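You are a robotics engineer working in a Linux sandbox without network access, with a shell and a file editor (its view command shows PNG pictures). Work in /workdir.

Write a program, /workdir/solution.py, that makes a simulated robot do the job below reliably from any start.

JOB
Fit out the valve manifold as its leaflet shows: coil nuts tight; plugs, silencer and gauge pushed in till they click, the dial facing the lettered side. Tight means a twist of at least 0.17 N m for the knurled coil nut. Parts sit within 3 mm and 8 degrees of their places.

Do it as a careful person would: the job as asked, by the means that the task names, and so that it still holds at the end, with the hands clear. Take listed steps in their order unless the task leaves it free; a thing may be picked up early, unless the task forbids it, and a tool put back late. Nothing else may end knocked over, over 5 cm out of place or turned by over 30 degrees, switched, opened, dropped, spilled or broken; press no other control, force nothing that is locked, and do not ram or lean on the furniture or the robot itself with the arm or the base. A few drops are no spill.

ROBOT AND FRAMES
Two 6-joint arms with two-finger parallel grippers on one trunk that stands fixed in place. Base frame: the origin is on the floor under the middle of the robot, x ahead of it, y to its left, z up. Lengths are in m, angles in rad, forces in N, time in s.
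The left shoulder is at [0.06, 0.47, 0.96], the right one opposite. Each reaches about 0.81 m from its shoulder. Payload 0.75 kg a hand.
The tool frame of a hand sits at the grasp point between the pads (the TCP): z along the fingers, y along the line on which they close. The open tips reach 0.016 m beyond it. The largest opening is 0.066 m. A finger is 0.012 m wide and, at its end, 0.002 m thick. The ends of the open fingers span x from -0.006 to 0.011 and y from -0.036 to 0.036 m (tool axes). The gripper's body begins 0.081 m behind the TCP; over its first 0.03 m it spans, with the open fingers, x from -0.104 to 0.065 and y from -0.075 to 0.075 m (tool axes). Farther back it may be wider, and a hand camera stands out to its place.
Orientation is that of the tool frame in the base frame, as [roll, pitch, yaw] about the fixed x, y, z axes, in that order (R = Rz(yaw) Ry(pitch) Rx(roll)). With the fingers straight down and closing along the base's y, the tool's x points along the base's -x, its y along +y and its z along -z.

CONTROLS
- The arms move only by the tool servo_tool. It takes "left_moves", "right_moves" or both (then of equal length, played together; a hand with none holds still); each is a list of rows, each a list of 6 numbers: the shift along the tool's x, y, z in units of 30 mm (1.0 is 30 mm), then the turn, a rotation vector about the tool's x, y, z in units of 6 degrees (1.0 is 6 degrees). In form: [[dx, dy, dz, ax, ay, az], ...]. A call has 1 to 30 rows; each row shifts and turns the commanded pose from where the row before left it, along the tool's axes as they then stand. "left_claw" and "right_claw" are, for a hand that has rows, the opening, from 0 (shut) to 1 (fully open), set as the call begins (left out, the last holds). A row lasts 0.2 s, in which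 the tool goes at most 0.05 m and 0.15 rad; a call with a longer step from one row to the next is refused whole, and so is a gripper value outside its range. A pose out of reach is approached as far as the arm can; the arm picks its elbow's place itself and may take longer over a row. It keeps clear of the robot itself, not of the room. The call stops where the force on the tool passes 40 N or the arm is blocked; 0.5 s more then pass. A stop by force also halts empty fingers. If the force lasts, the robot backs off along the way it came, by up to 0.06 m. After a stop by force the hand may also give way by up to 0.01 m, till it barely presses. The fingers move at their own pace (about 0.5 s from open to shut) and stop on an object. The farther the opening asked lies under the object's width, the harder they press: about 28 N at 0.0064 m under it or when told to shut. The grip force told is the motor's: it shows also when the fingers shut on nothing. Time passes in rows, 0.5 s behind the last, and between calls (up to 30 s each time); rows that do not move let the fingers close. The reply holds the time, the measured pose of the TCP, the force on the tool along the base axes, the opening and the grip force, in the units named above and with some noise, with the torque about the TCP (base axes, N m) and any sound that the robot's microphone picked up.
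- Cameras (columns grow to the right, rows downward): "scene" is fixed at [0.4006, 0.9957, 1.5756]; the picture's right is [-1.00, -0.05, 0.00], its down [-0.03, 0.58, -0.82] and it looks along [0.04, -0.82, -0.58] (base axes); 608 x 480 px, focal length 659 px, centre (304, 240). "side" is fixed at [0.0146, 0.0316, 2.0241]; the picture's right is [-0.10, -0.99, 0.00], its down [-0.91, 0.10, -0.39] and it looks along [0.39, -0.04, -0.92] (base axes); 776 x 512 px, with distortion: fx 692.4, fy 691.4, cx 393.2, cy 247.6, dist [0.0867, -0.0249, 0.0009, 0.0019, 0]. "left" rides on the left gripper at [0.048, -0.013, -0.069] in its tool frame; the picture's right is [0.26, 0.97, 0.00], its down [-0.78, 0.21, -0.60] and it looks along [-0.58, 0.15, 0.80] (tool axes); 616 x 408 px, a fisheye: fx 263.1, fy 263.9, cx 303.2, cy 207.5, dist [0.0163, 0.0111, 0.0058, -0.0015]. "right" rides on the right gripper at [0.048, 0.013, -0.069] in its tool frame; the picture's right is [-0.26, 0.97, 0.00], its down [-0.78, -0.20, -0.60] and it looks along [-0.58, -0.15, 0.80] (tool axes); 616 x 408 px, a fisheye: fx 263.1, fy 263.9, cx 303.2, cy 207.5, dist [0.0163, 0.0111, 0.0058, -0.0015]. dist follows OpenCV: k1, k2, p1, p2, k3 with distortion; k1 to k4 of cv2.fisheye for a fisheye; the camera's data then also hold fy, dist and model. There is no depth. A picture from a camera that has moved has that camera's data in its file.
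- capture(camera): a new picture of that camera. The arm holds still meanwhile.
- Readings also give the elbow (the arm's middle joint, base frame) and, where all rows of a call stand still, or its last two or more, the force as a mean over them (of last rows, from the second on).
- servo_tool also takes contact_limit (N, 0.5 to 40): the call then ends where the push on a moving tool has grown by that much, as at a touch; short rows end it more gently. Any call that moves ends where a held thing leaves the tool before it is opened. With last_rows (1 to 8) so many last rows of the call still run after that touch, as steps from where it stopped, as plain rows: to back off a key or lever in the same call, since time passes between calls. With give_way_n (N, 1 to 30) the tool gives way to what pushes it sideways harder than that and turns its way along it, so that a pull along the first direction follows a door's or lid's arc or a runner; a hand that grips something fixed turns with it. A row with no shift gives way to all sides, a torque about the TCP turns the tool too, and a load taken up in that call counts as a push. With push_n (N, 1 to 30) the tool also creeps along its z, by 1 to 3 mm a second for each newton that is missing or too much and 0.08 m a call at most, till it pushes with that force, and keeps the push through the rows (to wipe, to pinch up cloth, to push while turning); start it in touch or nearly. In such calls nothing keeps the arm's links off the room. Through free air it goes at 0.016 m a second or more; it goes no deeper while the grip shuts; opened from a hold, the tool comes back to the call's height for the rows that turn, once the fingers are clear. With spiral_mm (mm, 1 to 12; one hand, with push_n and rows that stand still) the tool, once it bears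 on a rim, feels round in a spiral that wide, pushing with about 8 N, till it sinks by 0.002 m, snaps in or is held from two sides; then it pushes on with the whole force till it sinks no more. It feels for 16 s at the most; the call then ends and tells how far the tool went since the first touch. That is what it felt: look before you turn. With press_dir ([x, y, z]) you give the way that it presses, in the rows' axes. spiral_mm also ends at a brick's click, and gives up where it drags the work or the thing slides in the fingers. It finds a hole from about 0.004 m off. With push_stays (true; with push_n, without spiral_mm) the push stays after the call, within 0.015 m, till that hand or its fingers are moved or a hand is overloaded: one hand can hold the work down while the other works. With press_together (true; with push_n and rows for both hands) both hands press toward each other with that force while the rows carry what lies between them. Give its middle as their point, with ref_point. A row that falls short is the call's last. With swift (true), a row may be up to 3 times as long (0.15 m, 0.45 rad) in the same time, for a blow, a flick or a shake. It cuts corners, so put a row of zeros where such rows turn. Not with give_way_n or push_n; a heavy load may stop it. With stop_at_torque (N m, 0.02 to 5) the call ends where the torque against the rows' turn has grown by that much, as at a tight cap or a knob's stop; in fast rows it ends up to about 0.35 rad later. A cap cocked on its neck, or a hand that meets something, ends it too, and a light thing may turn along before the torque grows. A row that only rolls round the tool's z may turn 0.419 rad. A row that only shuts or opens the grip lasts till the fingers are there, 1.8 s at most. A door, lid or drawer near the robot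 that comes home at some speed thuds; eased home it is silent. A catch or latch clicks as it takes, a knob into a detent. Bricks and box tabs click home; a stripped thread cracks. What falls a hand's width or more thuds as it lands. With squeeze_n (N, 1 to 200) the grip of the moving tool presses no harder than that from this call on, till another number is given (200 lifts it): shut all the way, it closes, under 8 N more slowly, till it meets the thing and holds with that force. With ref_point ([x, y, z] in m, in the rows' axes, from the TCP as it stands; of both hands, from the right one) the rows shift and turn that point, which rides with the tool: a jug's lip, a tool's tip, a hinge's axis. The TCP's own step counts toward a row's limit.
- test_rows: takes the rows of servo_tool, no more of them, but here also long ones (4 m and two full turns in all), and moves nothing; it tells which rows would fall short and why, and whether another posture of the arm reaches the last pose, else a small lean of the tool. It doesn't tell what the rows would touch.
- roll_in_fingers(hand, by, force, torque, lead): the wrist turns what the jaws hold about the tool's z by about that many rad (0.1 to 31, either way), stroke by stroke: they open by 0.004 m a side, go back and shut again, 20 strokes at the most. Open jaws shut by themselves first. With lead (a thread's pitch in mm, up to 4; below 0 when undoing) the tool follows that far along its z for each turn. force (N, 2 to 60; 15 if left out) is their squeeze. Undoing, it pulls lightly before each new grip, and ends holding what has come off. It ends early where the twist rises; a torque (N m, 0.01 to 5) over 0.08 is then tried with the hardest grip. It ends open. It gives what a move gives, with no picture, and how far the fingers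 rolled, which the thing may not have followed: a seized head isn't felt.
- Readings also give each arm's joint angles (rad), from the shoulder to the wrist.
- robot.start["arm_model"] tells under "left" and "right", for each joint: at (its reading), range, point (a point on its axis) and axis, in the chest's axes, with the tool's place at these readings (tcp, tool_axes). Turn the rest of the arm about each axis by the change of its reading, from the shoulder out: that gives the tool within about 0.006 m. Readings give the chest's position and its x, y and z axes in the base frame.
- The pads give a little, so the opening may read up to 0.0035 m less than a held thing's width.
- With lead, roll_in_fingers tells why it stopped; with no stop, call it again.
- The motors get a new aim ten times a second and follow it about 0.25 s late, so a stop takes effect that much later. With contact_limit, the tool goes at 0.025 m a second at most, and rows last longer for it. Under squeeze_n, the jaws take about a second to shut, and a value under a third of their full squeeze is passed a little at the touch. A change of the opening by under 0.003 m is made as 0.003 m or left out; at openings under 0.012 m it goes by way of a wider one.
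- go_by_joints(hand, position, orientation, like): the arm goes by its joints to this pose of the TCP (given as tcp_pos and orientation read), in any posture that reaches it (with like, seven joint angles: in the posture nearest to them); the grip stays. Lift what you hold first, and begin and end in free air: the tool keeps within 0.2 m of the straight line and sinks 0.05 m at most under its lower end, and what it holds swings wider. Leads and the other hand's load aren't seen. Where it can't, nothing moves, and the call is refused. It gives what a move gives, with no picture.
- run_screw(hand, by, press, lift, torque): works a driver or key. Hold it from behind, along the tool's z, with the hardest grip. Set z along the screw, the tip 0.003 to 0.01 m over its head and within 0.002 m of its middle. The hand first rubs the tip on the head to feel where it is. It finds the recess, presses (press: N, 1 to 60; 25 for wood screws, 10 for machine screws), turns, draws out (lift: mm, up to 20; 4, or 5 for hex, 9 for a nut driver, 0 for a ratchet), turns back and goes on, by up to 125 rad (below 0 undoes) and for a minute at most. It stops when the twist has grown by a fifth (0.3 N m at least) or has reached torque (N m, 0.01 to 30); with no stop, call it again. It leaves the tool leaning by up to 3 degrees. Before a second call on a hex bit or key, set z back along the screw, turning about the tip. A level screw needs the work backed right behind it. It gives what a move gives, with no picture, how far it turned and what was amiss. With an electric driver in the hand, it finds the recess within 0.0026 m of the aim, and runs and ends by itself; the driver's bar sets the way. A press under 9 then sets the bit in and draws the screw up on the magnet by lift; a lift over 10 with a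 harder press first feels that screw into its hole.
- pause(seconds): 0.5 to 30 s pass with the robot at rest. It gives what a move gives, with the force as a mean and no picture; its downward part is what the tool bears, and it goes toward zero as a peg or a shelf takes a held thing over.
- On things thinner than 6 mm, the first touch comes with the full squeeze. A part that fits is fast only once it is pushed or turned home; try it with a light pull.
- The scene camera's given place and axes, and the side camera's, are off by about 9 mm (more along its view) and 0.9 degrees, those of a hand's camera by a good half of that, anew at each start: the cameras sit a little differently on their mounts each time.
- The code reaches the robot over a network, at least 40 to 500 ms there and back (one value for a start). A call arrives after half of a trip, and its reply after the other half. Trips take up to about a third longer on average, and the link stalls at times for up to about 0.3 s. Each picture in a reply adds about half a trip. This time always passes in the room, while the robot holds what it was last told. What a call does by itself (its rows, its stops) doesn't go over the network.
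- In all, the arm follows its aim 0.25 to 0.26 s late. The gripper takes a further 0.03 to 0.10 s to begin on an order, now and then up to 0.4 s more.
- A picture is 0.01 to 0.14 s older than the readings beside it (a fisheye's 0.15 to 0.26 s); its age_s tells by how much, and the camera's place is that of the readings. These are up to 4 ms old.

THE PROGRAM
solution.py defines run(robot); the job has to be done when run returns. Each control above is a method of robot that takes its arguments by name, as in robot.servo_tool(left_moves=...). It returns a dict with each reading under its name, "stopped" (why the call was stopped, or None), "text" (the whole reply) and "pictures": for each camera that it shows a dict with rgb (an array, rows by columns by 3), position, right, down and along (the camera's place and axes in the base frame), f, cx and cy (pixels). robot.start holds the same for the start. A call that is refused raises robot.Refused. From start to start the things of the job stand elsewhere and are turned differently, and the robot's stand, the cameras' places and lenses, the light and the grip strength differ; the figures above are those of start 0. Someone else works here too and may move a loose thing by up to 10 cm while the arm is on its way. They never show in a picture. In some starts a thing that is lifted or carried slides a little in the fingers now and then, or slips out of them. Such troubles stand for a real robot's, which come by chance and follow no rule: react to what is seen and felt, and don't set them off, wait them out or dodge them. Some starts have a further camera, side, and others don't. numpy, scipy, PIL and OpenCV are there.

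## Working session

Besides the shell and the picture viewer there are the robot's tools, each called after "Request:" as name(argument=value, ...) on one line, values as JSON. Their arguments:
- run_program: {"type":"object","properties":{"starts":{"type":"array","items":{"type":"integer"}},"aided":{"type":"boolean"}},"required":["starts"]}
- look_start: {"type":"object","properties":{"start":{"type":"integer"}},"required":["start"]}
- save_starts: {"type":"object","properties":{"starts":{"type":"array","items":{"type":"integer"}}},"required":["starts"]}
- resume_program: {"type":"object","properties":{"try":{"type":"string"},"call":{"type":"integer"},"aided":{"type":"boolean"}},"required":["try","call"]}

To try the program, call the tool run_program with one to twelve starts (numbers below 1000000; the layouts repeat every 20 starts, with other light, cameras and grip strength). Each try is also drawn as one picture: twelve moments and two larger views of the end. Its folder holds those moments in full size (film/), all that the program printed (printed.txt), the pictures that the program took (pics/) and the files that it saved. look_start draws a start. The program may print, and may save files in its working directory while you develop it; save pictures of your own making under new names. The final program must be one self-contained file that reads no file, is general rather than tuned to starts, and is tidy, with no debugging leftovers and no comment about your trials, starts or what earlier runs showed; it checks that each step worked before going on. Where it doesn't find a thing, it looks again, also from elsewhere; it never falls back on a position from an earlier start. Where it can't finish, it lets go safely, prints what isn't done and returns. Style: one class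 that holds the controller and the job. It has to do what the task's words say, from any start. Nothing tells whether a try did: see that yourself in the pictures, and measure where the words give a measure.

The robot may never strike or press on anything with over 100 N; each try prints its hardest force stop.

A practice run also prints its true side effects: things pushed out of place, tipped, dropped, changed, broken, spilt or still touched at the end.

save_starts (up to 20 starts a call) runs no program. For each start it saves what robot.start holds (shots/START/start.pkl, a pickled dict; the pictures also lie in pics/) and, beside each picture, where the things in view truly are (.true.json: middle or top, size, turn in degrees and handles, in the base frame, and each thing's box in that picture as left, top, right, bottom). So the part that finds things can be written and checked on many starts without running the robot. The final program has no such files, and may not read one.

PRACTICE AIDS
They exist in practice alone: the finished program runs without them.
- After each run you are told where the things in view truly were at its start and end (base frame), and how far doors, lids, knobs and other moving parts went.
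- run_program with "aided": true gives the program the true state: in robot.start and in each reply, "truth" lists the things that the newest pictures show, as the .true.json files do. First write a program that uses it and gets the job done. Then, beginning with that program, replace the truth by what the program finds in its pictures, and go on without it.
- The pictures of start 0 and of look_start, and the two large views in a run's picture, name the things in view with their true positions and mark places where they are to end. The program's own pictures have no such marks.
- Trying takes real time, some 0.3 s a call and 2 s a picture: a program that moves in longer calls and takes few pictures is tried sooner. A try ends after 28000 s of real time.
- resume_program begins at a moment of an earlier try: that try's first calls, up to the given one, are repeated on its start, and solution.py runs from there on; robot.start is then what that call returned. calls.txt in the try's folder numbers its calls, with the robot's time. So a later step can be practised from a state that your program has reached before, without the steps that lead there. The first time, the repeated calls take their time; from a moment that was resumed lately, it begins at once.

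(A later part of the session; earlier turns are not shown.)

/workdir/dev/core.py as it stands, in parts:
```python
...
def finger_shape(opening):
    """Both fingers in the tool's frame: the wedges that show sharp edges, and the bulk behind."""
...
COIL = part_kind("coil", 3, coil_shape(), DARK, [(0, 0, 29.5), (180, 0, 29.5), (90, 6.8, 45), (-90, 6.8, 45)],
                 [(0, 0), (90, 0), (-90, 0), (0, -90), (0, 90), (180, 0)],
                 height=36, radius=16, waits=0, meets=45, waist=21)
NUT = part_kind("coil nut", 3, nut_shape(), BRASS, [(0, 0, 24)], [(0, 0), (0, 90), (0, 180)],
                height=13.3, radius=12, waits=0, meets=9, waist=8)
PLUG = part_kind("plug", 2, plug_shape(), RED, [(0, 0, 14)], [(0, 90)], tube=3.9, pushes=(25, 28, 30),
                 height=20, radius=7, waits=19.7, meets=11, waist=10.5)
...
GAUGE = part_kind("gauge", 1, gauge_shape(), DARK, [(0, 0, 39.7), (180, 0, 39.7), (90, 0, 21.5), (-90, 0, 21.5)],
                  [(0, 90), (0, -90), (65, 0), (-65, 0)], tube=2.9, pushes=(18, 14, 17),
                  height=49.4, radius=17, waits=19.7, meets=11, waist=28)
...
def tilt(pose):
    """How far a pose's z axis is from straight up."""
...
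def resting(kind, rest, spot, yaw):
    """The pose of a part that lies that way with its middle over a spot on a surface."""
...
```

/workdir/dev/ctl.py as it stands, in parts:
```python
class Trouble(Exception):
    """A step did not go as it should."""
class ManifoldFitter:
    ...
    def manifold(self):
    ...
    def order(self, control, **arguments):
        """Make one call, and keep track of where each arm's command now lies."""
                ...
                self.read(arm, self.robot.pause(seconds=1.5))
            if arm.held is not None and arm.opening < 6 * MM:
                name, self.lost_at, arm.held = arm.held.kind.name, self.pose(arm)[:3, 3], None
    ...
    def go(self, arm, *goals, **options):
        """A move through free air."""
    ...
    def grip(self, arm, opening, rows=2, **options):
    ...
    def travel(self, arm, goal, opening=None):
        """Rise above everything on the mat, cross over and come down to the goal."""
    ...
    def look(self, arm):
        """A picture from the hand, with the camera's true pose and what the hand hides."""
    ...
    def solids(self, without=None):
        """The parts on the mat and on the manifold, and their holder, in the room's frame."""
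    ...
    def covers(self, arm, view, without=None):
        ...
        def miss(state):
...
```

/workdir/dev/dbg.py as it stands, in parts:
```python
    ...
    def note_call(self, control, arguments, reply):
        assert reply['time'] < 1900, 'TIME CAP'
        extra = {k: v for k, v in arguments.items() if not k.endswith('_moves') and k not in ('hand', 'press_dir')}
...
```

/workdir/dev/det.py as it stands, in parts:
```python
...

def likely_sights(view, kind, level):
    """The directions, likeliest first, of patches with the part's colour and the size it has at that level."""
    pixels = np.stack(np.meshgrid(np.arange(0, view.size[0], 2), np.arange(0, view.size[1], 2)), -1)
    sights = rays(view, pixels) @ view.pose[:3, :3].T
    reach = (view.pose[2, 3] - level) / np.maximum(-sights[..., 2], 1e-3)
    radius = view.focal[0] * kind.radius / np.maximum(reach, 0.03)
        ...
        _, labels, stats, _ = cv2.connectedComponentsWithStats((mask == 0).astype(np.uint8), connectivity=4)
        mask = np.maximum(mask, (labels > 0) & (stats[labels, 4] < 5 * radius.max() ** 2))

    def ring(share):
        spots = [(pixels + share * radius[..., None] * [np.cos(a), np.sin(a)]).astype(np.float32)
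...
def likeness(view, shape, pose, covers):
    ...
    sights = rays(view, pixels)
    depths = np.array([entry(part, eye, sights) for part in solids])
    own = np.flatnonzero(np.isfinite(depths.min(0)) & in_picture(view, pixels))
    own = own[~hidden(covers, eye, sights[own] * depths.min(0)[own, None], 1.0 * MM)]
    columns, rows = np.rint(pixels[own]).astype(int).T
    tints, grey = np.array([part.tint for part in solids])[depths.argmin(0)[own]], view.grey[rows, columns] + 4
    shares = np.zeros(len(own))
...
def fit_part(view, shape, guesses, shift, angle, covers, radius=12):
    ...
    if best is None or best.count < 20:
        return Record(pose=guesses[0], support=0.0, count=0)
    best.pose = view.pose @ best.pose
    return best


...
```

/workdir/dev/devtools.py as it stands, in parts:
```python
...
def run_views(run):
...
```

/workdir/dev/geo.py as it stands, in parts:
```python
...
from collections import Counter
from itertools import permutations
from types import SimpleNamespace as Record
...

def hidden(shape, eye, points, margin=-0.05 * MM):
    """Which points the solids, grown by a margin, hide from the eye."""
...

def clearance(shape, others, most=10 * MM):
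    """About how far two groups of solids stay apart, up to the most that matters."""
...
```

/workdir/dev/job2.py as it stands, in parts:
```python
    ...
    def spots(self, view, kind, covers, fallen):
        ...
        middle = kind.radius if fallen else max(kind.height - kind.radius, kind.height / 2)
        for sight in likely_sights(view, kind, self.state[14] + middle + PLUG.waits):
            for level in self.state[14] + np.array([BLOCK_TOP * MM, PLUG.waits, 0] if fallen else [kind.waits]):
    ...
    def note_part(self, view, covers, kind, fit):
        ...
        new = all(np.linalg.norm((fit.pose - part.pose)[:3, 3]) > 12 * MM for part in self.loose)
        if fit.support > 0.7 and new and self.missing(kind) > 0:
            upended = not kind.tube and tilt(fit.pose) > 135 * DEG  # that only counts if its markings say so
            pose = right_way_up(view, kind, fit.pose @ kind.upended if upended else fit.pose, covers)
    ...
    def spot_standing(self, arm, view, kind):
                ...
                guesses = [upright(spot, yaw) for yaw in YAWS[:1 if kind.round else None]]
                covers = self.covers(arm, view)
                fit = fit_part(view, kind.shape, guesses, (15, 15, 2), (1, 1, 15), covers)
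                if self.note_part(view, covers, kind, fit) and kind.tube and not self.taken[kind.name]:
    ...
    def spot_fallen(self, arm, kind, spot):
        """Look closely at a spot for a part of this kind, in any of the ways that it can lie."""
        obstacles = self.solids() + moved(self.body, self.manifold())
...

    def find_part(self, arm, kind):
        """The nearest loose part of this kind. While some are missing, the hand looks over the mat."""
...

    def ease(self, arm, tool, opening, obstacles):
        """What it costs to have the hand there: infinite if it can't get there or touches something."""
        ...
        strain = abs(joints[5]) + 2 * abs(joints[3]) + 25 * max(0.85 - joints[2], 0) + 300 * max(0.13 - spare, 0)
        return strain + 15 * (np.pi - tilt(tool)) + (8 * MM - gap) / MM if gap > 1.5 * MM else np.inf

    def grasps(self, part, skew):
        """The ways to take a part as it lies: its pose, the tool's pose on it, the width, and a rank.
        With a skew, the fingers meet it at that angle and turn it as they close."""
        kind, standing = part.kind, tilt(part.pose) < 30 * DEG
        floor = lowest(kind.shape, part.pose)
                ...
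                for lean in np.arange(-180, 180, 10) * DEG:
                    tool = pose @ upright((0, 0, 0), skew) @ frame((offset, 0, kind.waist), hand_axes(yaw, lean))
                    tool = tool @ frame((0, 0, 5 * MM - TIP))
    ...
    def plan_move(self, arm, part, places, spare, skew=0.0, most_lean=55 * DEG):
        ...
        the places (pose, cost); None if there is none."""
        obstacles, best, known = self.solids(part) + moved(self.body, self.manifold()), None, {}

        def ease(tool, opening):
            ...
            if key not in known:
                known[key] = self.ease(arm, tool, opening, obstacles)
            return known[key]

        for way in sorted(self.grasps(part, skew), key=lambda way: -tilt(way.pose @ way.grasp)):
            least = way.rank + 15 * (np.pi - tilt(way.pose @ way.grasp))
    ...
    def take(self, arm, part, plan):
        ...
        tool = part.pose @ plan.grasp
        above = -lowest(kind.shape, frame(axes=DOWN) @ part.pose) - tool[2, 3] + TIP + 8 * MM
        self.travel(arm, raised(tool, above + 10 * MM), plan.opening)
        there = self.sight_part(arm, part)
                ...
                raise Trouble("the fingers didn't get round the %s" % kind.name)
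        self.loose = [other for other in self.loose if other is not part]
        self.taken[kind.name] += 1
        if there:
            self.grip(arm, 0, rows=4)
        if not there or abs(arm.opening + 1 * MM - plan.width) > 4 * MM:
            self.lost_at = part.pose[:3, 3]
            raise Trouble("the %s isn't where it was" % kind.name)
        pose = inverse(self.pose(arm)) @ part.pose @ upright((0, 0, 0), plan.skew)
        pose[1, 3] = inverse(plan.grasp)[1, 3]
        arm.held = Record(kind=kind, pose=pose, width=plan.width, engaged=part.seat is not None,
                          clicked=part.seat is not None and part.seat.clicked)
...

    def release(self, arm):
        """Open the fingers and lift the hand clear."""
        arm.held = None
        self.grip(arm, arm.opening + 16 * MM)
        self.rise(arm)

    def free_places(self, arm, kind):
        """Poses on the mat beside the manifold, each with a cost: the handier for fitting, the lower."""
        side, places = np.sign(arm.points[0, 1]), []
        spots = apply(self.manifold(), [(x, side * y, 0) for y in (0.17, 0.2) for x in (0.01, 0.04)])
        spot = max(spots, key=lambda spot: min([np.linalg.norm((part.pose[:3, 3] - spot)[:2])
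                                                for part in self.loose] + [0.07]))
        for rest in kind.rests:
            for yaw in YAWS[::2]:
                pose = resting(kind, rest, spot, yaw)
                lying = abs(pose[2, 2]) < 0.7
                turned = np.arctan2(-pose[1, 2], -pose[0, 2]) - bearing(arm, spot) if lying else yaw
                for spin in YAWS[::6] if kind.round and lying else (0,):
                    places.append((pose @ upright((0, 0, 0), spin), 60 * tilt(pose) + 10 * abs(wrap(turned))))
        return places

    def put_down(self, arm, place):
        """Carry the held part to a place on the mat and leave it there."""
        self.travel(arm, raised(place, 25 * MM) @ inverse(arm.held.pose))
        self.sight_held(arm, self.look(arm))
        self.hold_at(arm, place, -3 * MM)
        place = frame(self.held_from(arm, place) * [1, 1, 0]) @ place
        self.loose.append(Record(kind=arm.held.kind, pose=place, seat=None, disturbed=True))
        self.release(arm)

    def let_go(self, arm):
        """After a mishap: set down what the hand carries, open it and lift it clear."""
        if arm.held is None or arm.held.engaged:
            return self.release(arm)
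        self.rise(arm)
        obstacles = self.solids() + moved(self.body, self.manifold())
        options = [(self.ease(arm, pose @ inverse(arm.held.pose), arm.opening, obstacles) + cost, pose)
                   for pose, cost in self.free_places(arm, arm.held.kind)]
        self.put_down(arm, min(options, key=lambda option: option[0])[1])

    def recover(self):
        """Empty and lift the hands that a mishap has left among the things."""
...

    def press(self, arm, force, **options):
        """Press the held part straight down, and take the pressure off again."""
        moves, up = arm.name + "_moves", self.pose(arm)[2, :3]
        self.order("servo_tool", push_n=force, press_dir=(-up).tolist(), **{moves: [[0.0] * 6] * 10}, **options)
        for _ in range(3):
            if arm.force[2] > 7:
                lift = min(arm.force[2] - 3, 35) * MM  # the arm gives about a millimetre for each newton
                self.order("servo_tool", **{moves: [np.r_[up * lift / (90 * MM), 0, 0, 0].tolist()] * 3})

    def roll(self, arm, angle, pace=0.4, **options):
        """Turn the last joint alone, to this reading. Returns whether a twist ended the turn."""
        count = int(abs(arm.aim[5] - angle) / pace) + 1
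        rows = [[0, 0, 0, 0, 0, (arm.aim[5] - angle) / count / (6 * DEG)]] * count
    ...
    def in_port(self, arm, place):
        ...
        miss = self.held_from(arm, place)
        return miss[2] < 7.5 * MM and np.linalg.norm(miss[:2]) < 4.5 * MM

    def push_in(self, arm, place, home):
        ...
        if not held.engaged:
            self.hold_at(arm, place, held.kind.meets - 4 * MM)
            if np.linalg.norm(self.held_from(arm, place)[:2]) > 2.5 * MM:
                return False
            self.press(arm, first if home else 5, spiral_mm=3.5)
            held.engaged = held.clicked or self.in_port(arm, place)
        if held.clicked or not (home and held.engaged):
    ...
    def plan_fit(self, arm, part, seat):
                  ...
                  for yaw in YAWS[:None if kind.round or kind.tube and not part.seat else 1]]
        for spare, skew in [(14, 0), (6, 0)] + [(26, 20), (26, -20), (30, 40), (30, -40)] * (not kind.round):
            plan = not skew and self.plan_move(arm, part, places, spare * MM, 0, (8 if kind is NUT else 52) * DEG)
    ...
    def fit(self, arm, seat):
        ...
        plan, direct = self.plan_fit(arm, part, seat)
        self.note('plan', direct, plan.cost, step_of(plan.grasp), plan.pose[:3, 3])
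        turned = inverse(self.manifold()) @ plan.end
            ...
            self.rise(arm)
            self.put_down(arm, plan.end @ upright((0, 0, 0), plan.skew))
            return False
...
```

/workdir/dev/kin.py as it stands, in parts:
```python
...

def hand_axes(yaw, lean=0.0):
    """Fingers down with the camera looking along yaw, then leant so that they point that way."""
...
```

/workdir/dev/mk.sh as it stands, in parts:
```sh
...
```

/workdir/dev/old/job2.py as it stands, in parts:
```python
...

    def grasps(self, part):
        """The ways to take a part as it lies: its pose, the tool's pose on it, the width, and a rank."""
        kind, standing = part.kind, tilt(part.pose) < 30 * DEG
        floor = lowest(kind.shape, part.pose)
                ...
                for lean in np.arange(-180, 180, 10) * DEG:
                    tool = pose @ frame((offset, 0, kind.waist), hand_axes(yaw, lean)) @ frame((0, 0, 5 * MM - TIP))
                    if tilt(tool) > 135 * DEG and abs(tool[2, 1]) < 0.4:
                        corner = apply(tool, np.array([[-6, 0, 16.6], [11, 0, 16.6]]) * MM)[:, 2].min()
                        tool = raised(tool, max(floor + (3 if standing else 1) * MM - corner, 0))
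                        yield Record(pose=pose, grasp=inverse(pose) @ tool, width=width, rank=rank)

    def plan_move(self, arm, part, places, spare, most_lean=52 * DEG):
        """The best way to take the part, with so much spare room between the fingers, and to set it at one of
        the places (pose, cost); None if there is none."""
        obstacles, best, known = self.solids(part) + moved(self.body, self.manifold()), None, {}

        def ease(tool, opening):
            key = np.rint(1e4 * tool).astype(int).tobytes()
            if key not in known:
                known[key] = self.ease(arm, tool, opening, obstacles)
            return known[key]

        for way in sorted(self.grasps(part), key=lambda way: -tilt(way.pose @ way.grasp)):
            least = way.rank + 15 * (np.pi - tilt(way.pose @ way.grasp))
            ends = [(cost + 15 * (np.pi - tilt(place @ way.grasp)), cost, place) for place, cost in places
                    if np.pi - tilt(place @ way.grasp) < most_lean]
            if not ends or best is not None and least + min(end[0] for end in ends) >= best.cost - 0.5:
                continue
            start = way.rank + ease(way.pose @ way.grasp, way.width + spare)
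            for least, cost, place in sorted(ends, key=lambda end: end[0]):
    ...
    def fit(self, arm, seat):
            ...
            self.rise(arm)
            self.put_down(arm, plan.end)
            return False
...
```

```bash
cd /workdir/dev; cp job2.py old/job2_c8a.py; python3 - <<'E'
from ed import Ed
e=Ed('geo.py')
e.between('def hidden(shape','def clearance','''def depths(shape, eye, sights, margin):
    """At what multiple of each sight from the eye it first enters one of the solids."""
    result, directions = np.full(len(sights), np.inf), unit(sights)
    for part in shape:
        offset = part.middle - eye
        near = np.flatnonzero(offset @ offset - (directions @ offset) ** 2 < (part.radius + 2 * abs(margin)) ** 2)
        result[near] = np.minimum(result[near], entry(part, eye, sights[near], margin))
    return result


def hidden(shape, eye, points, margin=-0.05 * MM):
    """Which points the solids, grown by a margin, hide from the eye."""
    return depths(shape, eye, points - eye, margin) < 1


''')
e.save()
e=Ed('det.py')
e.rep('''def likely_sights(view, kind, level):
    """The directions, likeliest first, of patches with the part's colour and the size it has at that level."""
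    pixels = np.stack(np.meshgrid(np.arange(0, view.size[0], 2), np.arange(0, view.size[1], 2)), -1)
    sights = rays(view, pixels) @ view.pose[:3, :3].T
''','''def explained(sights, tint, covers):
    """Which sights (in the camera's frame) end on a known thing of this tint."""
    eye, flat = np.zeros(3), sights.reshape(-1, 3)
    alike = depths([part for part in covers if part.tint == tint], eye, flat, 1.5 * MM)
    others = depths([part for part in covers if part.tint != tint], eye, flat, -1 * MM)
    return (alike < others).reshape(sights.shape[:-1])


def likely_sights(view, kind, level, covers):
    """The directions, likeliest first, of patches with the part's colour and the size it has at that level."""
    pixels = np.stack(np.meshgrid(np.arange(0, view.size[0], 2), np.arange(0, view.size[1], 2)), -1)
    sights = rays(view, pixels)
    known = cv2.resize(explained(sights, kind.tint, covers).astype(np.float32), tuple(view.size))
    sights = sights @ view.pose[:3, :3].T
''')
e.rep('''        mask = np.maximum(mask, (labels > 0) & (stats[labels, 4] < 5 * radius.max() ** 2))
''','''        mask = np.maximum(mask, (labels > 0) & (stats[labels, 4] < 5 * radius.max() ** 2))
    mask = mask * (1 - known)
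''')
e.rep('''    depths = np.array([entry(part, eye, sights) for part in solids])
    own = np.flatnonzero(np.isfinite(depths.min(0)) & in_picture(view, pixels))
    own = own[~hidden(covers, eye, sights[own] * depths.min(0)[own, None], 1.0 * MM)]
''','''    entries = np.array([entry(part, eye, sights) for part in solids])
    own = np.flatnonzero((entries.min(0) < depths(covers, eye, sights, 1.0 * MM)) & in_picture(view, pixels))
''')
e.rep("[depths.argmin(0)[own]]","[entries.argmin(0)[own]]")
e.rep('''        return Record(pose=guesses[0], support=0.0, count=0)
    best.pose = view.pose @ best.pose
    return best
''','''        return Record(pose=guesses[0], support=0.0, merit=0.0, count=0)
    best.pose = view.pose @ best.pose
    return best


def fit_fallen(view, kind, spot, covers):
    """Fit a part that lies over a spot: on one of its sides, or else leaning in whatever way."""
    guesses = [resting(kind, rest, spot, yaw) for rest in kind.rests
               for yaw in YAWS[:1 if kind.round and abs(rest[2, 2]) > 0.9 else None]]
    best = fit_part(view, kind.whole, guesses, (15, 15, 5), (6, 6, 15), covers, radius=20)
    middle, chance = frame(kind.waist * UP), np.random.default_rng(0)
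    for scatter in (90, 30, 15, 10):
        if best.support < 0.8 and (scatter == 90 or best.support > 0.25):
            turns = chance.normal(0, scatter * DEG, (30 + scatter * (1 if kind.round else 3), 3))
            guesses = [best.pose @ middle @ frame(axes=turn(vector)) @ inverse(middle) for vector in turns]
            fit = fit_part(view, kind.whole, guesses, (15, 15, 10), 20, covers, radius=16)
            best = max(best, fit, key=lambda fit: fit.merit)
    return best
''')
e.save()
e=Ed('job2.py')
e.rep("likely_sights(view, kind, self.state[14] + middle + PLUG.waits)","likely_sights(view, kind, self.state[14] + middle + PLUG.waits, covers)")
e.rep('''        if fit.support > 0.7 and new and self.missing(kind) > 0:
''','''        if fit.support > 0.7 and new and self.missing(kind) > 0 and clearance(
                moved(kind.shape, fit.pose), moved(self.body, self.manifold())) > -6 * MM:
''')
e.rep('''        """Look closely at a spot for a part of this kind, in any of the ways that it can lie."""''','''        """Look closely at a spot for a part of this kind, however it may stand or lie."""''')
e.between('''            covers = self.covers(arm, view)
            nearby =''','''    def find_part''','''            covers, missing = self.covers(arm, view), self.missing(kind)
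            if kind.tube:
                self.spot_standing(arm, view, kind)
            nearby = [other for other in self.spots(view, kind, covers, fallen=True)
                      if np.linalg.norm(other - spot) < 45 * MM]
            for foot in nearby[:2]:
                if self.missing(kind) == missing:
                    fit = fit_fallen(view, kind, foot, covers)
                    self.note_fit(kind.name, view, kind.whole, inverse(view.pose) @ fit.pose, covers, fit)
                    self.note_part(view, covers, kind, fit)

''')
e.rep("def ease(self, arm, tool, opening, obstacles):","def ease(self, arm, tool, opening, obstacles, least_gap=1.5 * MM):")
e.rep("if gap > 1.5 * MM else np.inf","if gap > least_gap else np.inf")
e.between('''    def grasps(self, part, skew):''','''        kind, standing =''','''    def grasps(self, part):
        """The proper ways to take a part as it lies: its pose, the tool's pose on it, the width, and a rank."""
''')
e.between('''                    tool = pose @ upright((0, 0, 0), skew)''','''        obstacles, best, known =''','''                    tool = pose @ frame((offset, 0, kind.waist), hand_axes(yaw, lean))
                    if tilt(tool) > 125 * DEG and abs(tool[2, 1]) < 0.4:
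                        tool = reaching(tool, floor + (3 if standing else 1) * MM)
                        yield Record(pose=pose, grasp=inverse(pose) @ tool, width=width, rank=rank, rough=False)

    def rough_grasps(self, part):
        """Ways to get hold of a part from any side and anywhere along it, just to move it elsewhere."""
        kind, chance = part.kind, np.random.default_rng(self.taken[part.kind.name])
        points = np.vstack([apply(part.pose, solid.edges[:, :3]) for solid in kind.whole])
        for along in (kind.waist, kind.height - 3 * MM, -5 * MM if kind.tube else 3 * MM):
            for yaw, lean in product(YAWS, np.array([0, 15, 30, 42, 50]) * DEG):
                tool = reaching(frame(apply(part.pose, along * UP), hand_axes(yaw, lean)), points[:, 2].min() + MM)
                x, y, z = apply(inverse(tool), points).T
                between = y[(z < TIP) & (np.abs(x - 3 * MM) < 5 * MM + 0.35 * (TIP - z))]
                if len(between) and 5 * MM < np.ptp(between) < OPEN - 8 * MM:
                    tool = tool @ frame((0, (between.min() + between.max()) / 2, 0))
                    rank = (np.ptp(between) + 2 * abs(along - kind.waist)) / (4 * MM) + 3 * chance.random()
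                    yield Record(pose=part.pose, grasp=inverse(part.pose) @ tool, width=np.ptp(between), rank=rank,
                                 rough=True)

    def plan_move(self, arm, part, ways, places, spare, most_lean=55 * DEG, least_gap=1.5 * MM):
        """The best of the ways to take the part, with so much spare room between the fingers, and to set it at
        one of the places (pose, cost); None if there is none."""
''')
e.rep("known[key] = self.ease(arm, tool, opening, obstacles)","known[key] = self.ease(arm, tool, opening, obstacles, least_gap)")
e.rep("sorted(self.grasps(part, skew), key","sorted(ways, key")
e.rep('''        if not there or abs(arm.opening + 1 * MM - plan.width) > 4 * MM:''','''        if not there or (arm.opening < 4 * MM if plan.rough else abs(arm.opening + 1 * MM - plan.width) > 4 * MM):''')
e.rep("@ part.pose @ upright((0, 0, 0), plan.skew)\n","@ part.pose\n")
e.rep('''        arm.held = Record(kind=kind, pose=pose, width=plan.width, engaged=part.seat is not None,''','''        arm.held = Record(kind=kind, pose=pose, width=plan.width, rough=plan.rough, engaged=part.seat is not None,''')
e.between('''    def release(self, arm):''','''    def recover(self):''','''    def release(self, arm):
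        """Open the fingers and lift the hand clear."""
        pose, arm.held = self.pose(arm), None
        self.grip(arm, arm.opening + 16 * MM)
        if np.linalg.norm((self.pose(arm) - pose)[:2, 3]) > 3 * MM:  # it sprang aside: a finger could hook the part
            self.go(arm, pose, stride=0.003)
        self.rise(arm)

    def free_places(self, arm, kind, rests):
        """Poses on the mat beside the manifold, each with a cost: the handier for fitting, the lower."""
        side, places = np.sign(arm.points[0, 1]), []
        spots = apply(self.manifold(), [(x, side * y, 0) for y in (0.17, 0.2) for x in (0.0, 0.03)])
        spot = max(spots, key=lambda spot: clearance([drum(*spot[:2] / MM, spot[2] / MM + np.array([0, 30]), 5, ANY)],
                                                     self.solids(), 50 * MM))
        for rest, yaw in product(rests, YAWS[::2]):
            pose = resting(kind, frame(axes=rest[:3, :3]), spot, yaw)
            lying = abs(pose[2, 2]) < 0.7
            turned = np.arctan2(-pose[1, 2], -pose[0, 2]) - bearing(arm, spot) if lying else heading(pose)
            for spin in YAWS[::6] if kind.round and lying else (0,):
                places.append((pose @ upright((0, 0, 0), spin), 60 * tilt(pose) + 10 * abs(wrap(turned))))
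        return places

    def put_down(self, arm, place):
        """Carry the held part to a place on the mat and leave it there. After a rough grasp it has to be found anew."""
        self.travel(arm, raised(place, 25 * MM) @ inverse(arm.held.pose))
        self.sight_held(arm, self.look(arm))
        self.hold_at(arm, place, -3 * MM)
        place = frame(self.held_from(arm, place) * [1, 1, 0]) @ place
        if arm.held.rough:
            self.lost_at = place[:3, 3]
        else:
            self.loose.append(Record(kind=arm.held.kind, pose=place, seat=None, disturbed=True))
        self.release(arm)

    def let_go(self, arm):
        """After a mishap: set down what the hand carries, open it and lift it clear."""
        if arm.held is None or arm.held.engaged:
            return self.release(arm)
        self.rise(arm)
        held, obstacles = arm.held, self.solids() + moved(self.body, self.manifold())
        options = [(self.ease(arm, pose @ inverse(held.pose), arm.opening, obstacles) + cost, pose)
                   for pose, cost in self.free_places(arm, held.kind, held.kind.rests + [self.pose(arm) @ held.pose])]
        held.rough = True
        self.put_down(arm, min(options, key=lambda option: option[0])[1])

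''')
e.between('''    def press(self, arm, force''','''    def roll(self''','''    def press(self, arm, force, **options):
        """Press the held part straight down, and take the pressure off again."""
        moves, up = arm.name + "_moves", self.pose(arm)[2, :3]
        reply = self.order("servo_tool", push_n=force, press_dir=(-up).tolist(), **{moves: [[0.0] * 6] * 10}, **options)
        if not reply["stopped"]:  # a stop at a touch brings the command back to where the hand is
            self.order("servo_tool", contact_limit=1, **{moves: [np.r_[-up / 30, 0, 0, 0].tolist()] * 6})
        for _ in range(3):
            if arm.force[2] > 7:
                lift = min(arm.force[2] - 3, 35) * MM  # the arm gives about a millimetre for each newton
                self.order("servo_tool", **{moves: [np.r_[up * lift / (90 * MM), 0, 0, 0].tolist()] * 3})

''')
e.rep('''            self.hold_at(arm, place, held.kind.meets - 4 * MM)
            if np.linalg.norm(self.held_from(arm, place)[:2]) > 2.5 * MM:
                return False
            self.press(arm, first if home else 5, spiral_mm=3.5)
''','''            if self.hold_at(arm, place, held.kind.meets - 4 * MM) < held.kind.meets - 2 * MM:
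                self.hold_at(arm, place, 3 * MM)
            if not self.in_port(arm, place):
                if np.linalg.norm(self.held_from(arm, place)[:2]) > 2.5 * MM:
                    return False
                self.press(arm, first if home else 5, spiral_mm=3.5)
''')
e.rep("return miss[2] < 7.5 * MM and","return miss[2] < 6.5 * MM and")
e.between('''        for spare, skew in''','''        self.loose = [other for other in self.loose if other is not part]
        self.lost_at = part.pose[:3, 3]
        raise Trouble("the %s lies where''','''        ways, aside = list(self.grasps(part)), self.free_places(arm, kind, kind.rests) * (part.seat is None)
        for spare in (14 * MM, 6 * MM):
            plan = self.plan_move(arm, part, ways, places, spare, (8 if kind is NUT else 52) * DEG)
            if plan and kind is COIL and part.disturbed and (plan.grasp @ inverse(arm.mount))[0, 3] > -35 * MM:
                plan = None  # the camera has to see by the label that the coil is the right way up
            if plan:
                return plan, True
            plan = self.plan_move(arm, part, ways, aside, spare)
            if plan:
                return plan, False
        plan = self.plan_move(arm, part, self.rough_grasps(part), self.free_places(arm, kind, [part.pose]), 8 * MM,
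                              least_gap=-1.5 * MM)
        if plan and part.seat is None:
            return plan, False
''')
e.rep("self.put_down(arm, plan.end @ upright((0, 0, 0), plan.skew))","self.put_down(arm, plan.end)")
e.rep("self.note('plan', direct, plan.cost,","self.note('plan', direct, 'ROUGH' * plan.rough, plan.cost,")
e.save()
e=Ed('kin.py')
e.rep('''def hand_axes(yaw''','''def reaching(spot, floor):
    """The tool's pose with the fingertips just past a spot (a pose), and kept above a floor."""
    tool = spot @ frame((0, 0, 5 * MM - TIP))
    corners = apply(tool, [(-6 * MM, 0, TIP), (11 * MM, 0, TIP)])
    return raised(tool, max(floor - corners[:, 2].min(), 0))


def hand_axes(yaw''')
e.save()
Ed('geo.py').rep("from itertools import permutations","from itertools import permutations, product").save()
Ed('ctl.py').rep("arm.opening < 6 * MM:","arm.opening < 3.5 * MM:").save()
E
sh mk.sh job1.py job2.py xt.py
cat > t14.py <<'E'
from t13 import *
for run,ck,kind,p,r in (('038_start58','silencerinportR',GAUGE,[604.27,-198.99,775.32],[49.97,79.06,-50.38]),('038_start62','pluginportA',PLUG,[393.16,-104.92,788.74],[24.65,88.87,-23.91]),
   ('038_start62','L',COIL,[655,72,745],[0,0,10])):
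    F=restore(run,ck); arm=F.arms[kind is not COIL]
    F.loose=[q for q in F.loose if q.kind is not kind]
    part=Record(kind=kind,pose=frame(np.array(p)*MM,turn(np.array(r)*DEG)),seat=None,disturbed=True); F.loose.append(part)
    t=time.time(); plan,direct=F.plan_fit(arm,part,F.seats[len(F.fitted)]); tool=plan.pose@plan.grasp
    print('%.0fs'%(time.time()-t),direct,plan.rough,plan.cost,plan.width,tool[:3,3],tool[:3,2],tool[:3,1],plan.end[:3,3],plan.end[:3,2])
# search on the views of 55
V=run_views('038_start55'); F=restore('038_start55','silencerinportR'); arm=F.arms[1]
F.note=lambda *a: print('   ',*a)
for v in V:
    if v.meta['i'] in (384,386,388,390):
        F.state=v.meta['state']; v.covers=moved(finger_shape(v.meta['opening']),v.meta['mount']); t=time.time()
        print(v.meta['i'],np.array(F.spots(v,GAUGE,F.covers(arm,v),True))[:4].ravel()*1000,'%.1fs'%(time.time()-t))
E
python3 t14.py
```

```text
6s False True 118.26378666728637 0.039840820228644436 [ 0.62 -0.23  0.79] [ 0.13  0.22 -0.97] [-0.87  0.5   0.  ] [ 0.44 -0.21  0.76] [-0.57 -0.82  0.01]
11s False True 120.09636533610521 0.025343739903202878 [ 0.39 -0.1   0.8 ] [ 0. -0. -1.] [-0.97 -0.26  0.  ] [ 0.43 -0.23  0.75] [-0.87 -0.49 -0.02]
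17s False True 52.00834099629766 0.042723794267459037 [0.65 0.08 0.77] [ 0.54 -0.54 -0.64] [0.71 0.71 0.  ] [0.4  0.28 0.74] [0. 0. 1.]
384 [ 643.51 -195.12  743.67  617.81 -360.77  743.67  459.78 -380.86  743.67  647.53 -323.36  743.67] 0.5s
386 [ 685.89  157.18  743.67  657.58 -222.29  743.67  402.08  -48.41  783.67  385.71  -42.39  783.67] 0.4s
388 [ 683.62  144.91  743.67  388.31  -84.74  783.67  402.97  -84.84  783.67  407.21 -124.9   783.67] 0.3s
390 [679.2  149.21 743.67] 0.3s
```

```bash
cd /workdir/dev; sed -i "s/reply\['time'\] < 1900/reply['time'] < 3600/" dbg.py; cat > xd.py <<'E'


def run(robot):
    self = ManifoldFitter(robot)
    rng = np.random.default_rng(int(robot.start['pictures']['scene']['rgb'].sum()) % 100000)
    RATE = {'coil': 0.3, 'coil nut': 0.3, 'plug': 0.4, 'silencer': 0.6, 'gauge': 0.6}
    dropped, line_up = Counter(), self.line_up

    def dropping(arm, turned):
        name = arm.held.kind.name
        if dropped[name] < 2 and rng.random() < RATE[name]:
            dropped[name] += 1
            p, a, mode = self.pose(arm), rng.uniform(-1, 1, 4), rng.choice(3, p=[0.5, 0.25, 0.25])
            goal = raised(self.manifold() @ turned, 0.055) @ inverse(arm.held.pose)
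            if mode == 0:
                q = frame(p[:3, 3] + [0.004 * a[0], 0.004 * a[1], 0], turn([0.12 * a[2], -0.12 * abs(a[3]), 0]) @ p[:3, :3])
                if self.joints_for(arm, q) is not None:
                    self.go(arm, q)
            else:
                share = 1 if mode == 2 else rng.uniform(0.3, 0.9)
                xy = p[:3, 3] + share * (goal - p)[:3, 3]
                self.travel(arm, frame([xy[0] + 0.004 * a[0], xy[1] + 0.004 * a[1], goal[2, 3] if mode == 2 else self.state[14] + CLEAR], goal[:3, :3]))
            print('DROP', name, mode, np.round(self.pose(arm)[:3, 3] * 1000))
            held, arm.held = arm.held, None
            self.grip(arm, arm.opening + 10 * MM); arm.held = held
            self.grip(arm, 0, rows=4)
        return line_up(arm, turned)
    self.line_up = dropping

    def fit_all():
        for seat in list(self.seats):
            arm, station = (self.arms[1], (0.425, -0.065)) if seat.kind.tube else (self.arms[0], (0.405, 0.11))
            try:
                self.persist("fitting the " + seat.name, self.fill, arm, seat, upright(station + (self.state[14],), 0), tries=8)
            except Trouble as t:
                print('FAILED', t)
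                self.fitted.append(seat)
            self.checkpoint(seat.name.replace(' ', ''))
    self.fit_all = fit_all
    self.put_back = lambda: None
    self.work()
E
sh mk.sh job1.py job2.py xd.py; python3 -c "import ast;ast.parse(open('/workdir/solution.py').read())"; sed -i 's/\^fitting\\|/^DROP\\|^FAILED\\|ROUGH\\|^fitting\\|/' tr.sh; cat tr.sh
```

```text
# troubles of a batch of runs
for d in /workdir/runs/$1*; do echo "== $(basename $d) $(grep -h VARIANT $d/dbg.txt | head -1) snaps $(grep -c 'heard: snap' $d/dbg.txt) stops $(grep -c 'passed its limit' $d/dbg.txt)"; grep -n "^DROP\|^FAILED\|ROUGH\|^fitting\|^putting\|^clearing\|^survey\|^finding\|Given\|Not done\|Error\|heard: [^s]" $d/dbg.txt | sed 's/ #\([0-9]*\)\[\([0-9]*\).*heard/ #\1 heard/' | cut -c1-110 | head -${2:-14}; done
```

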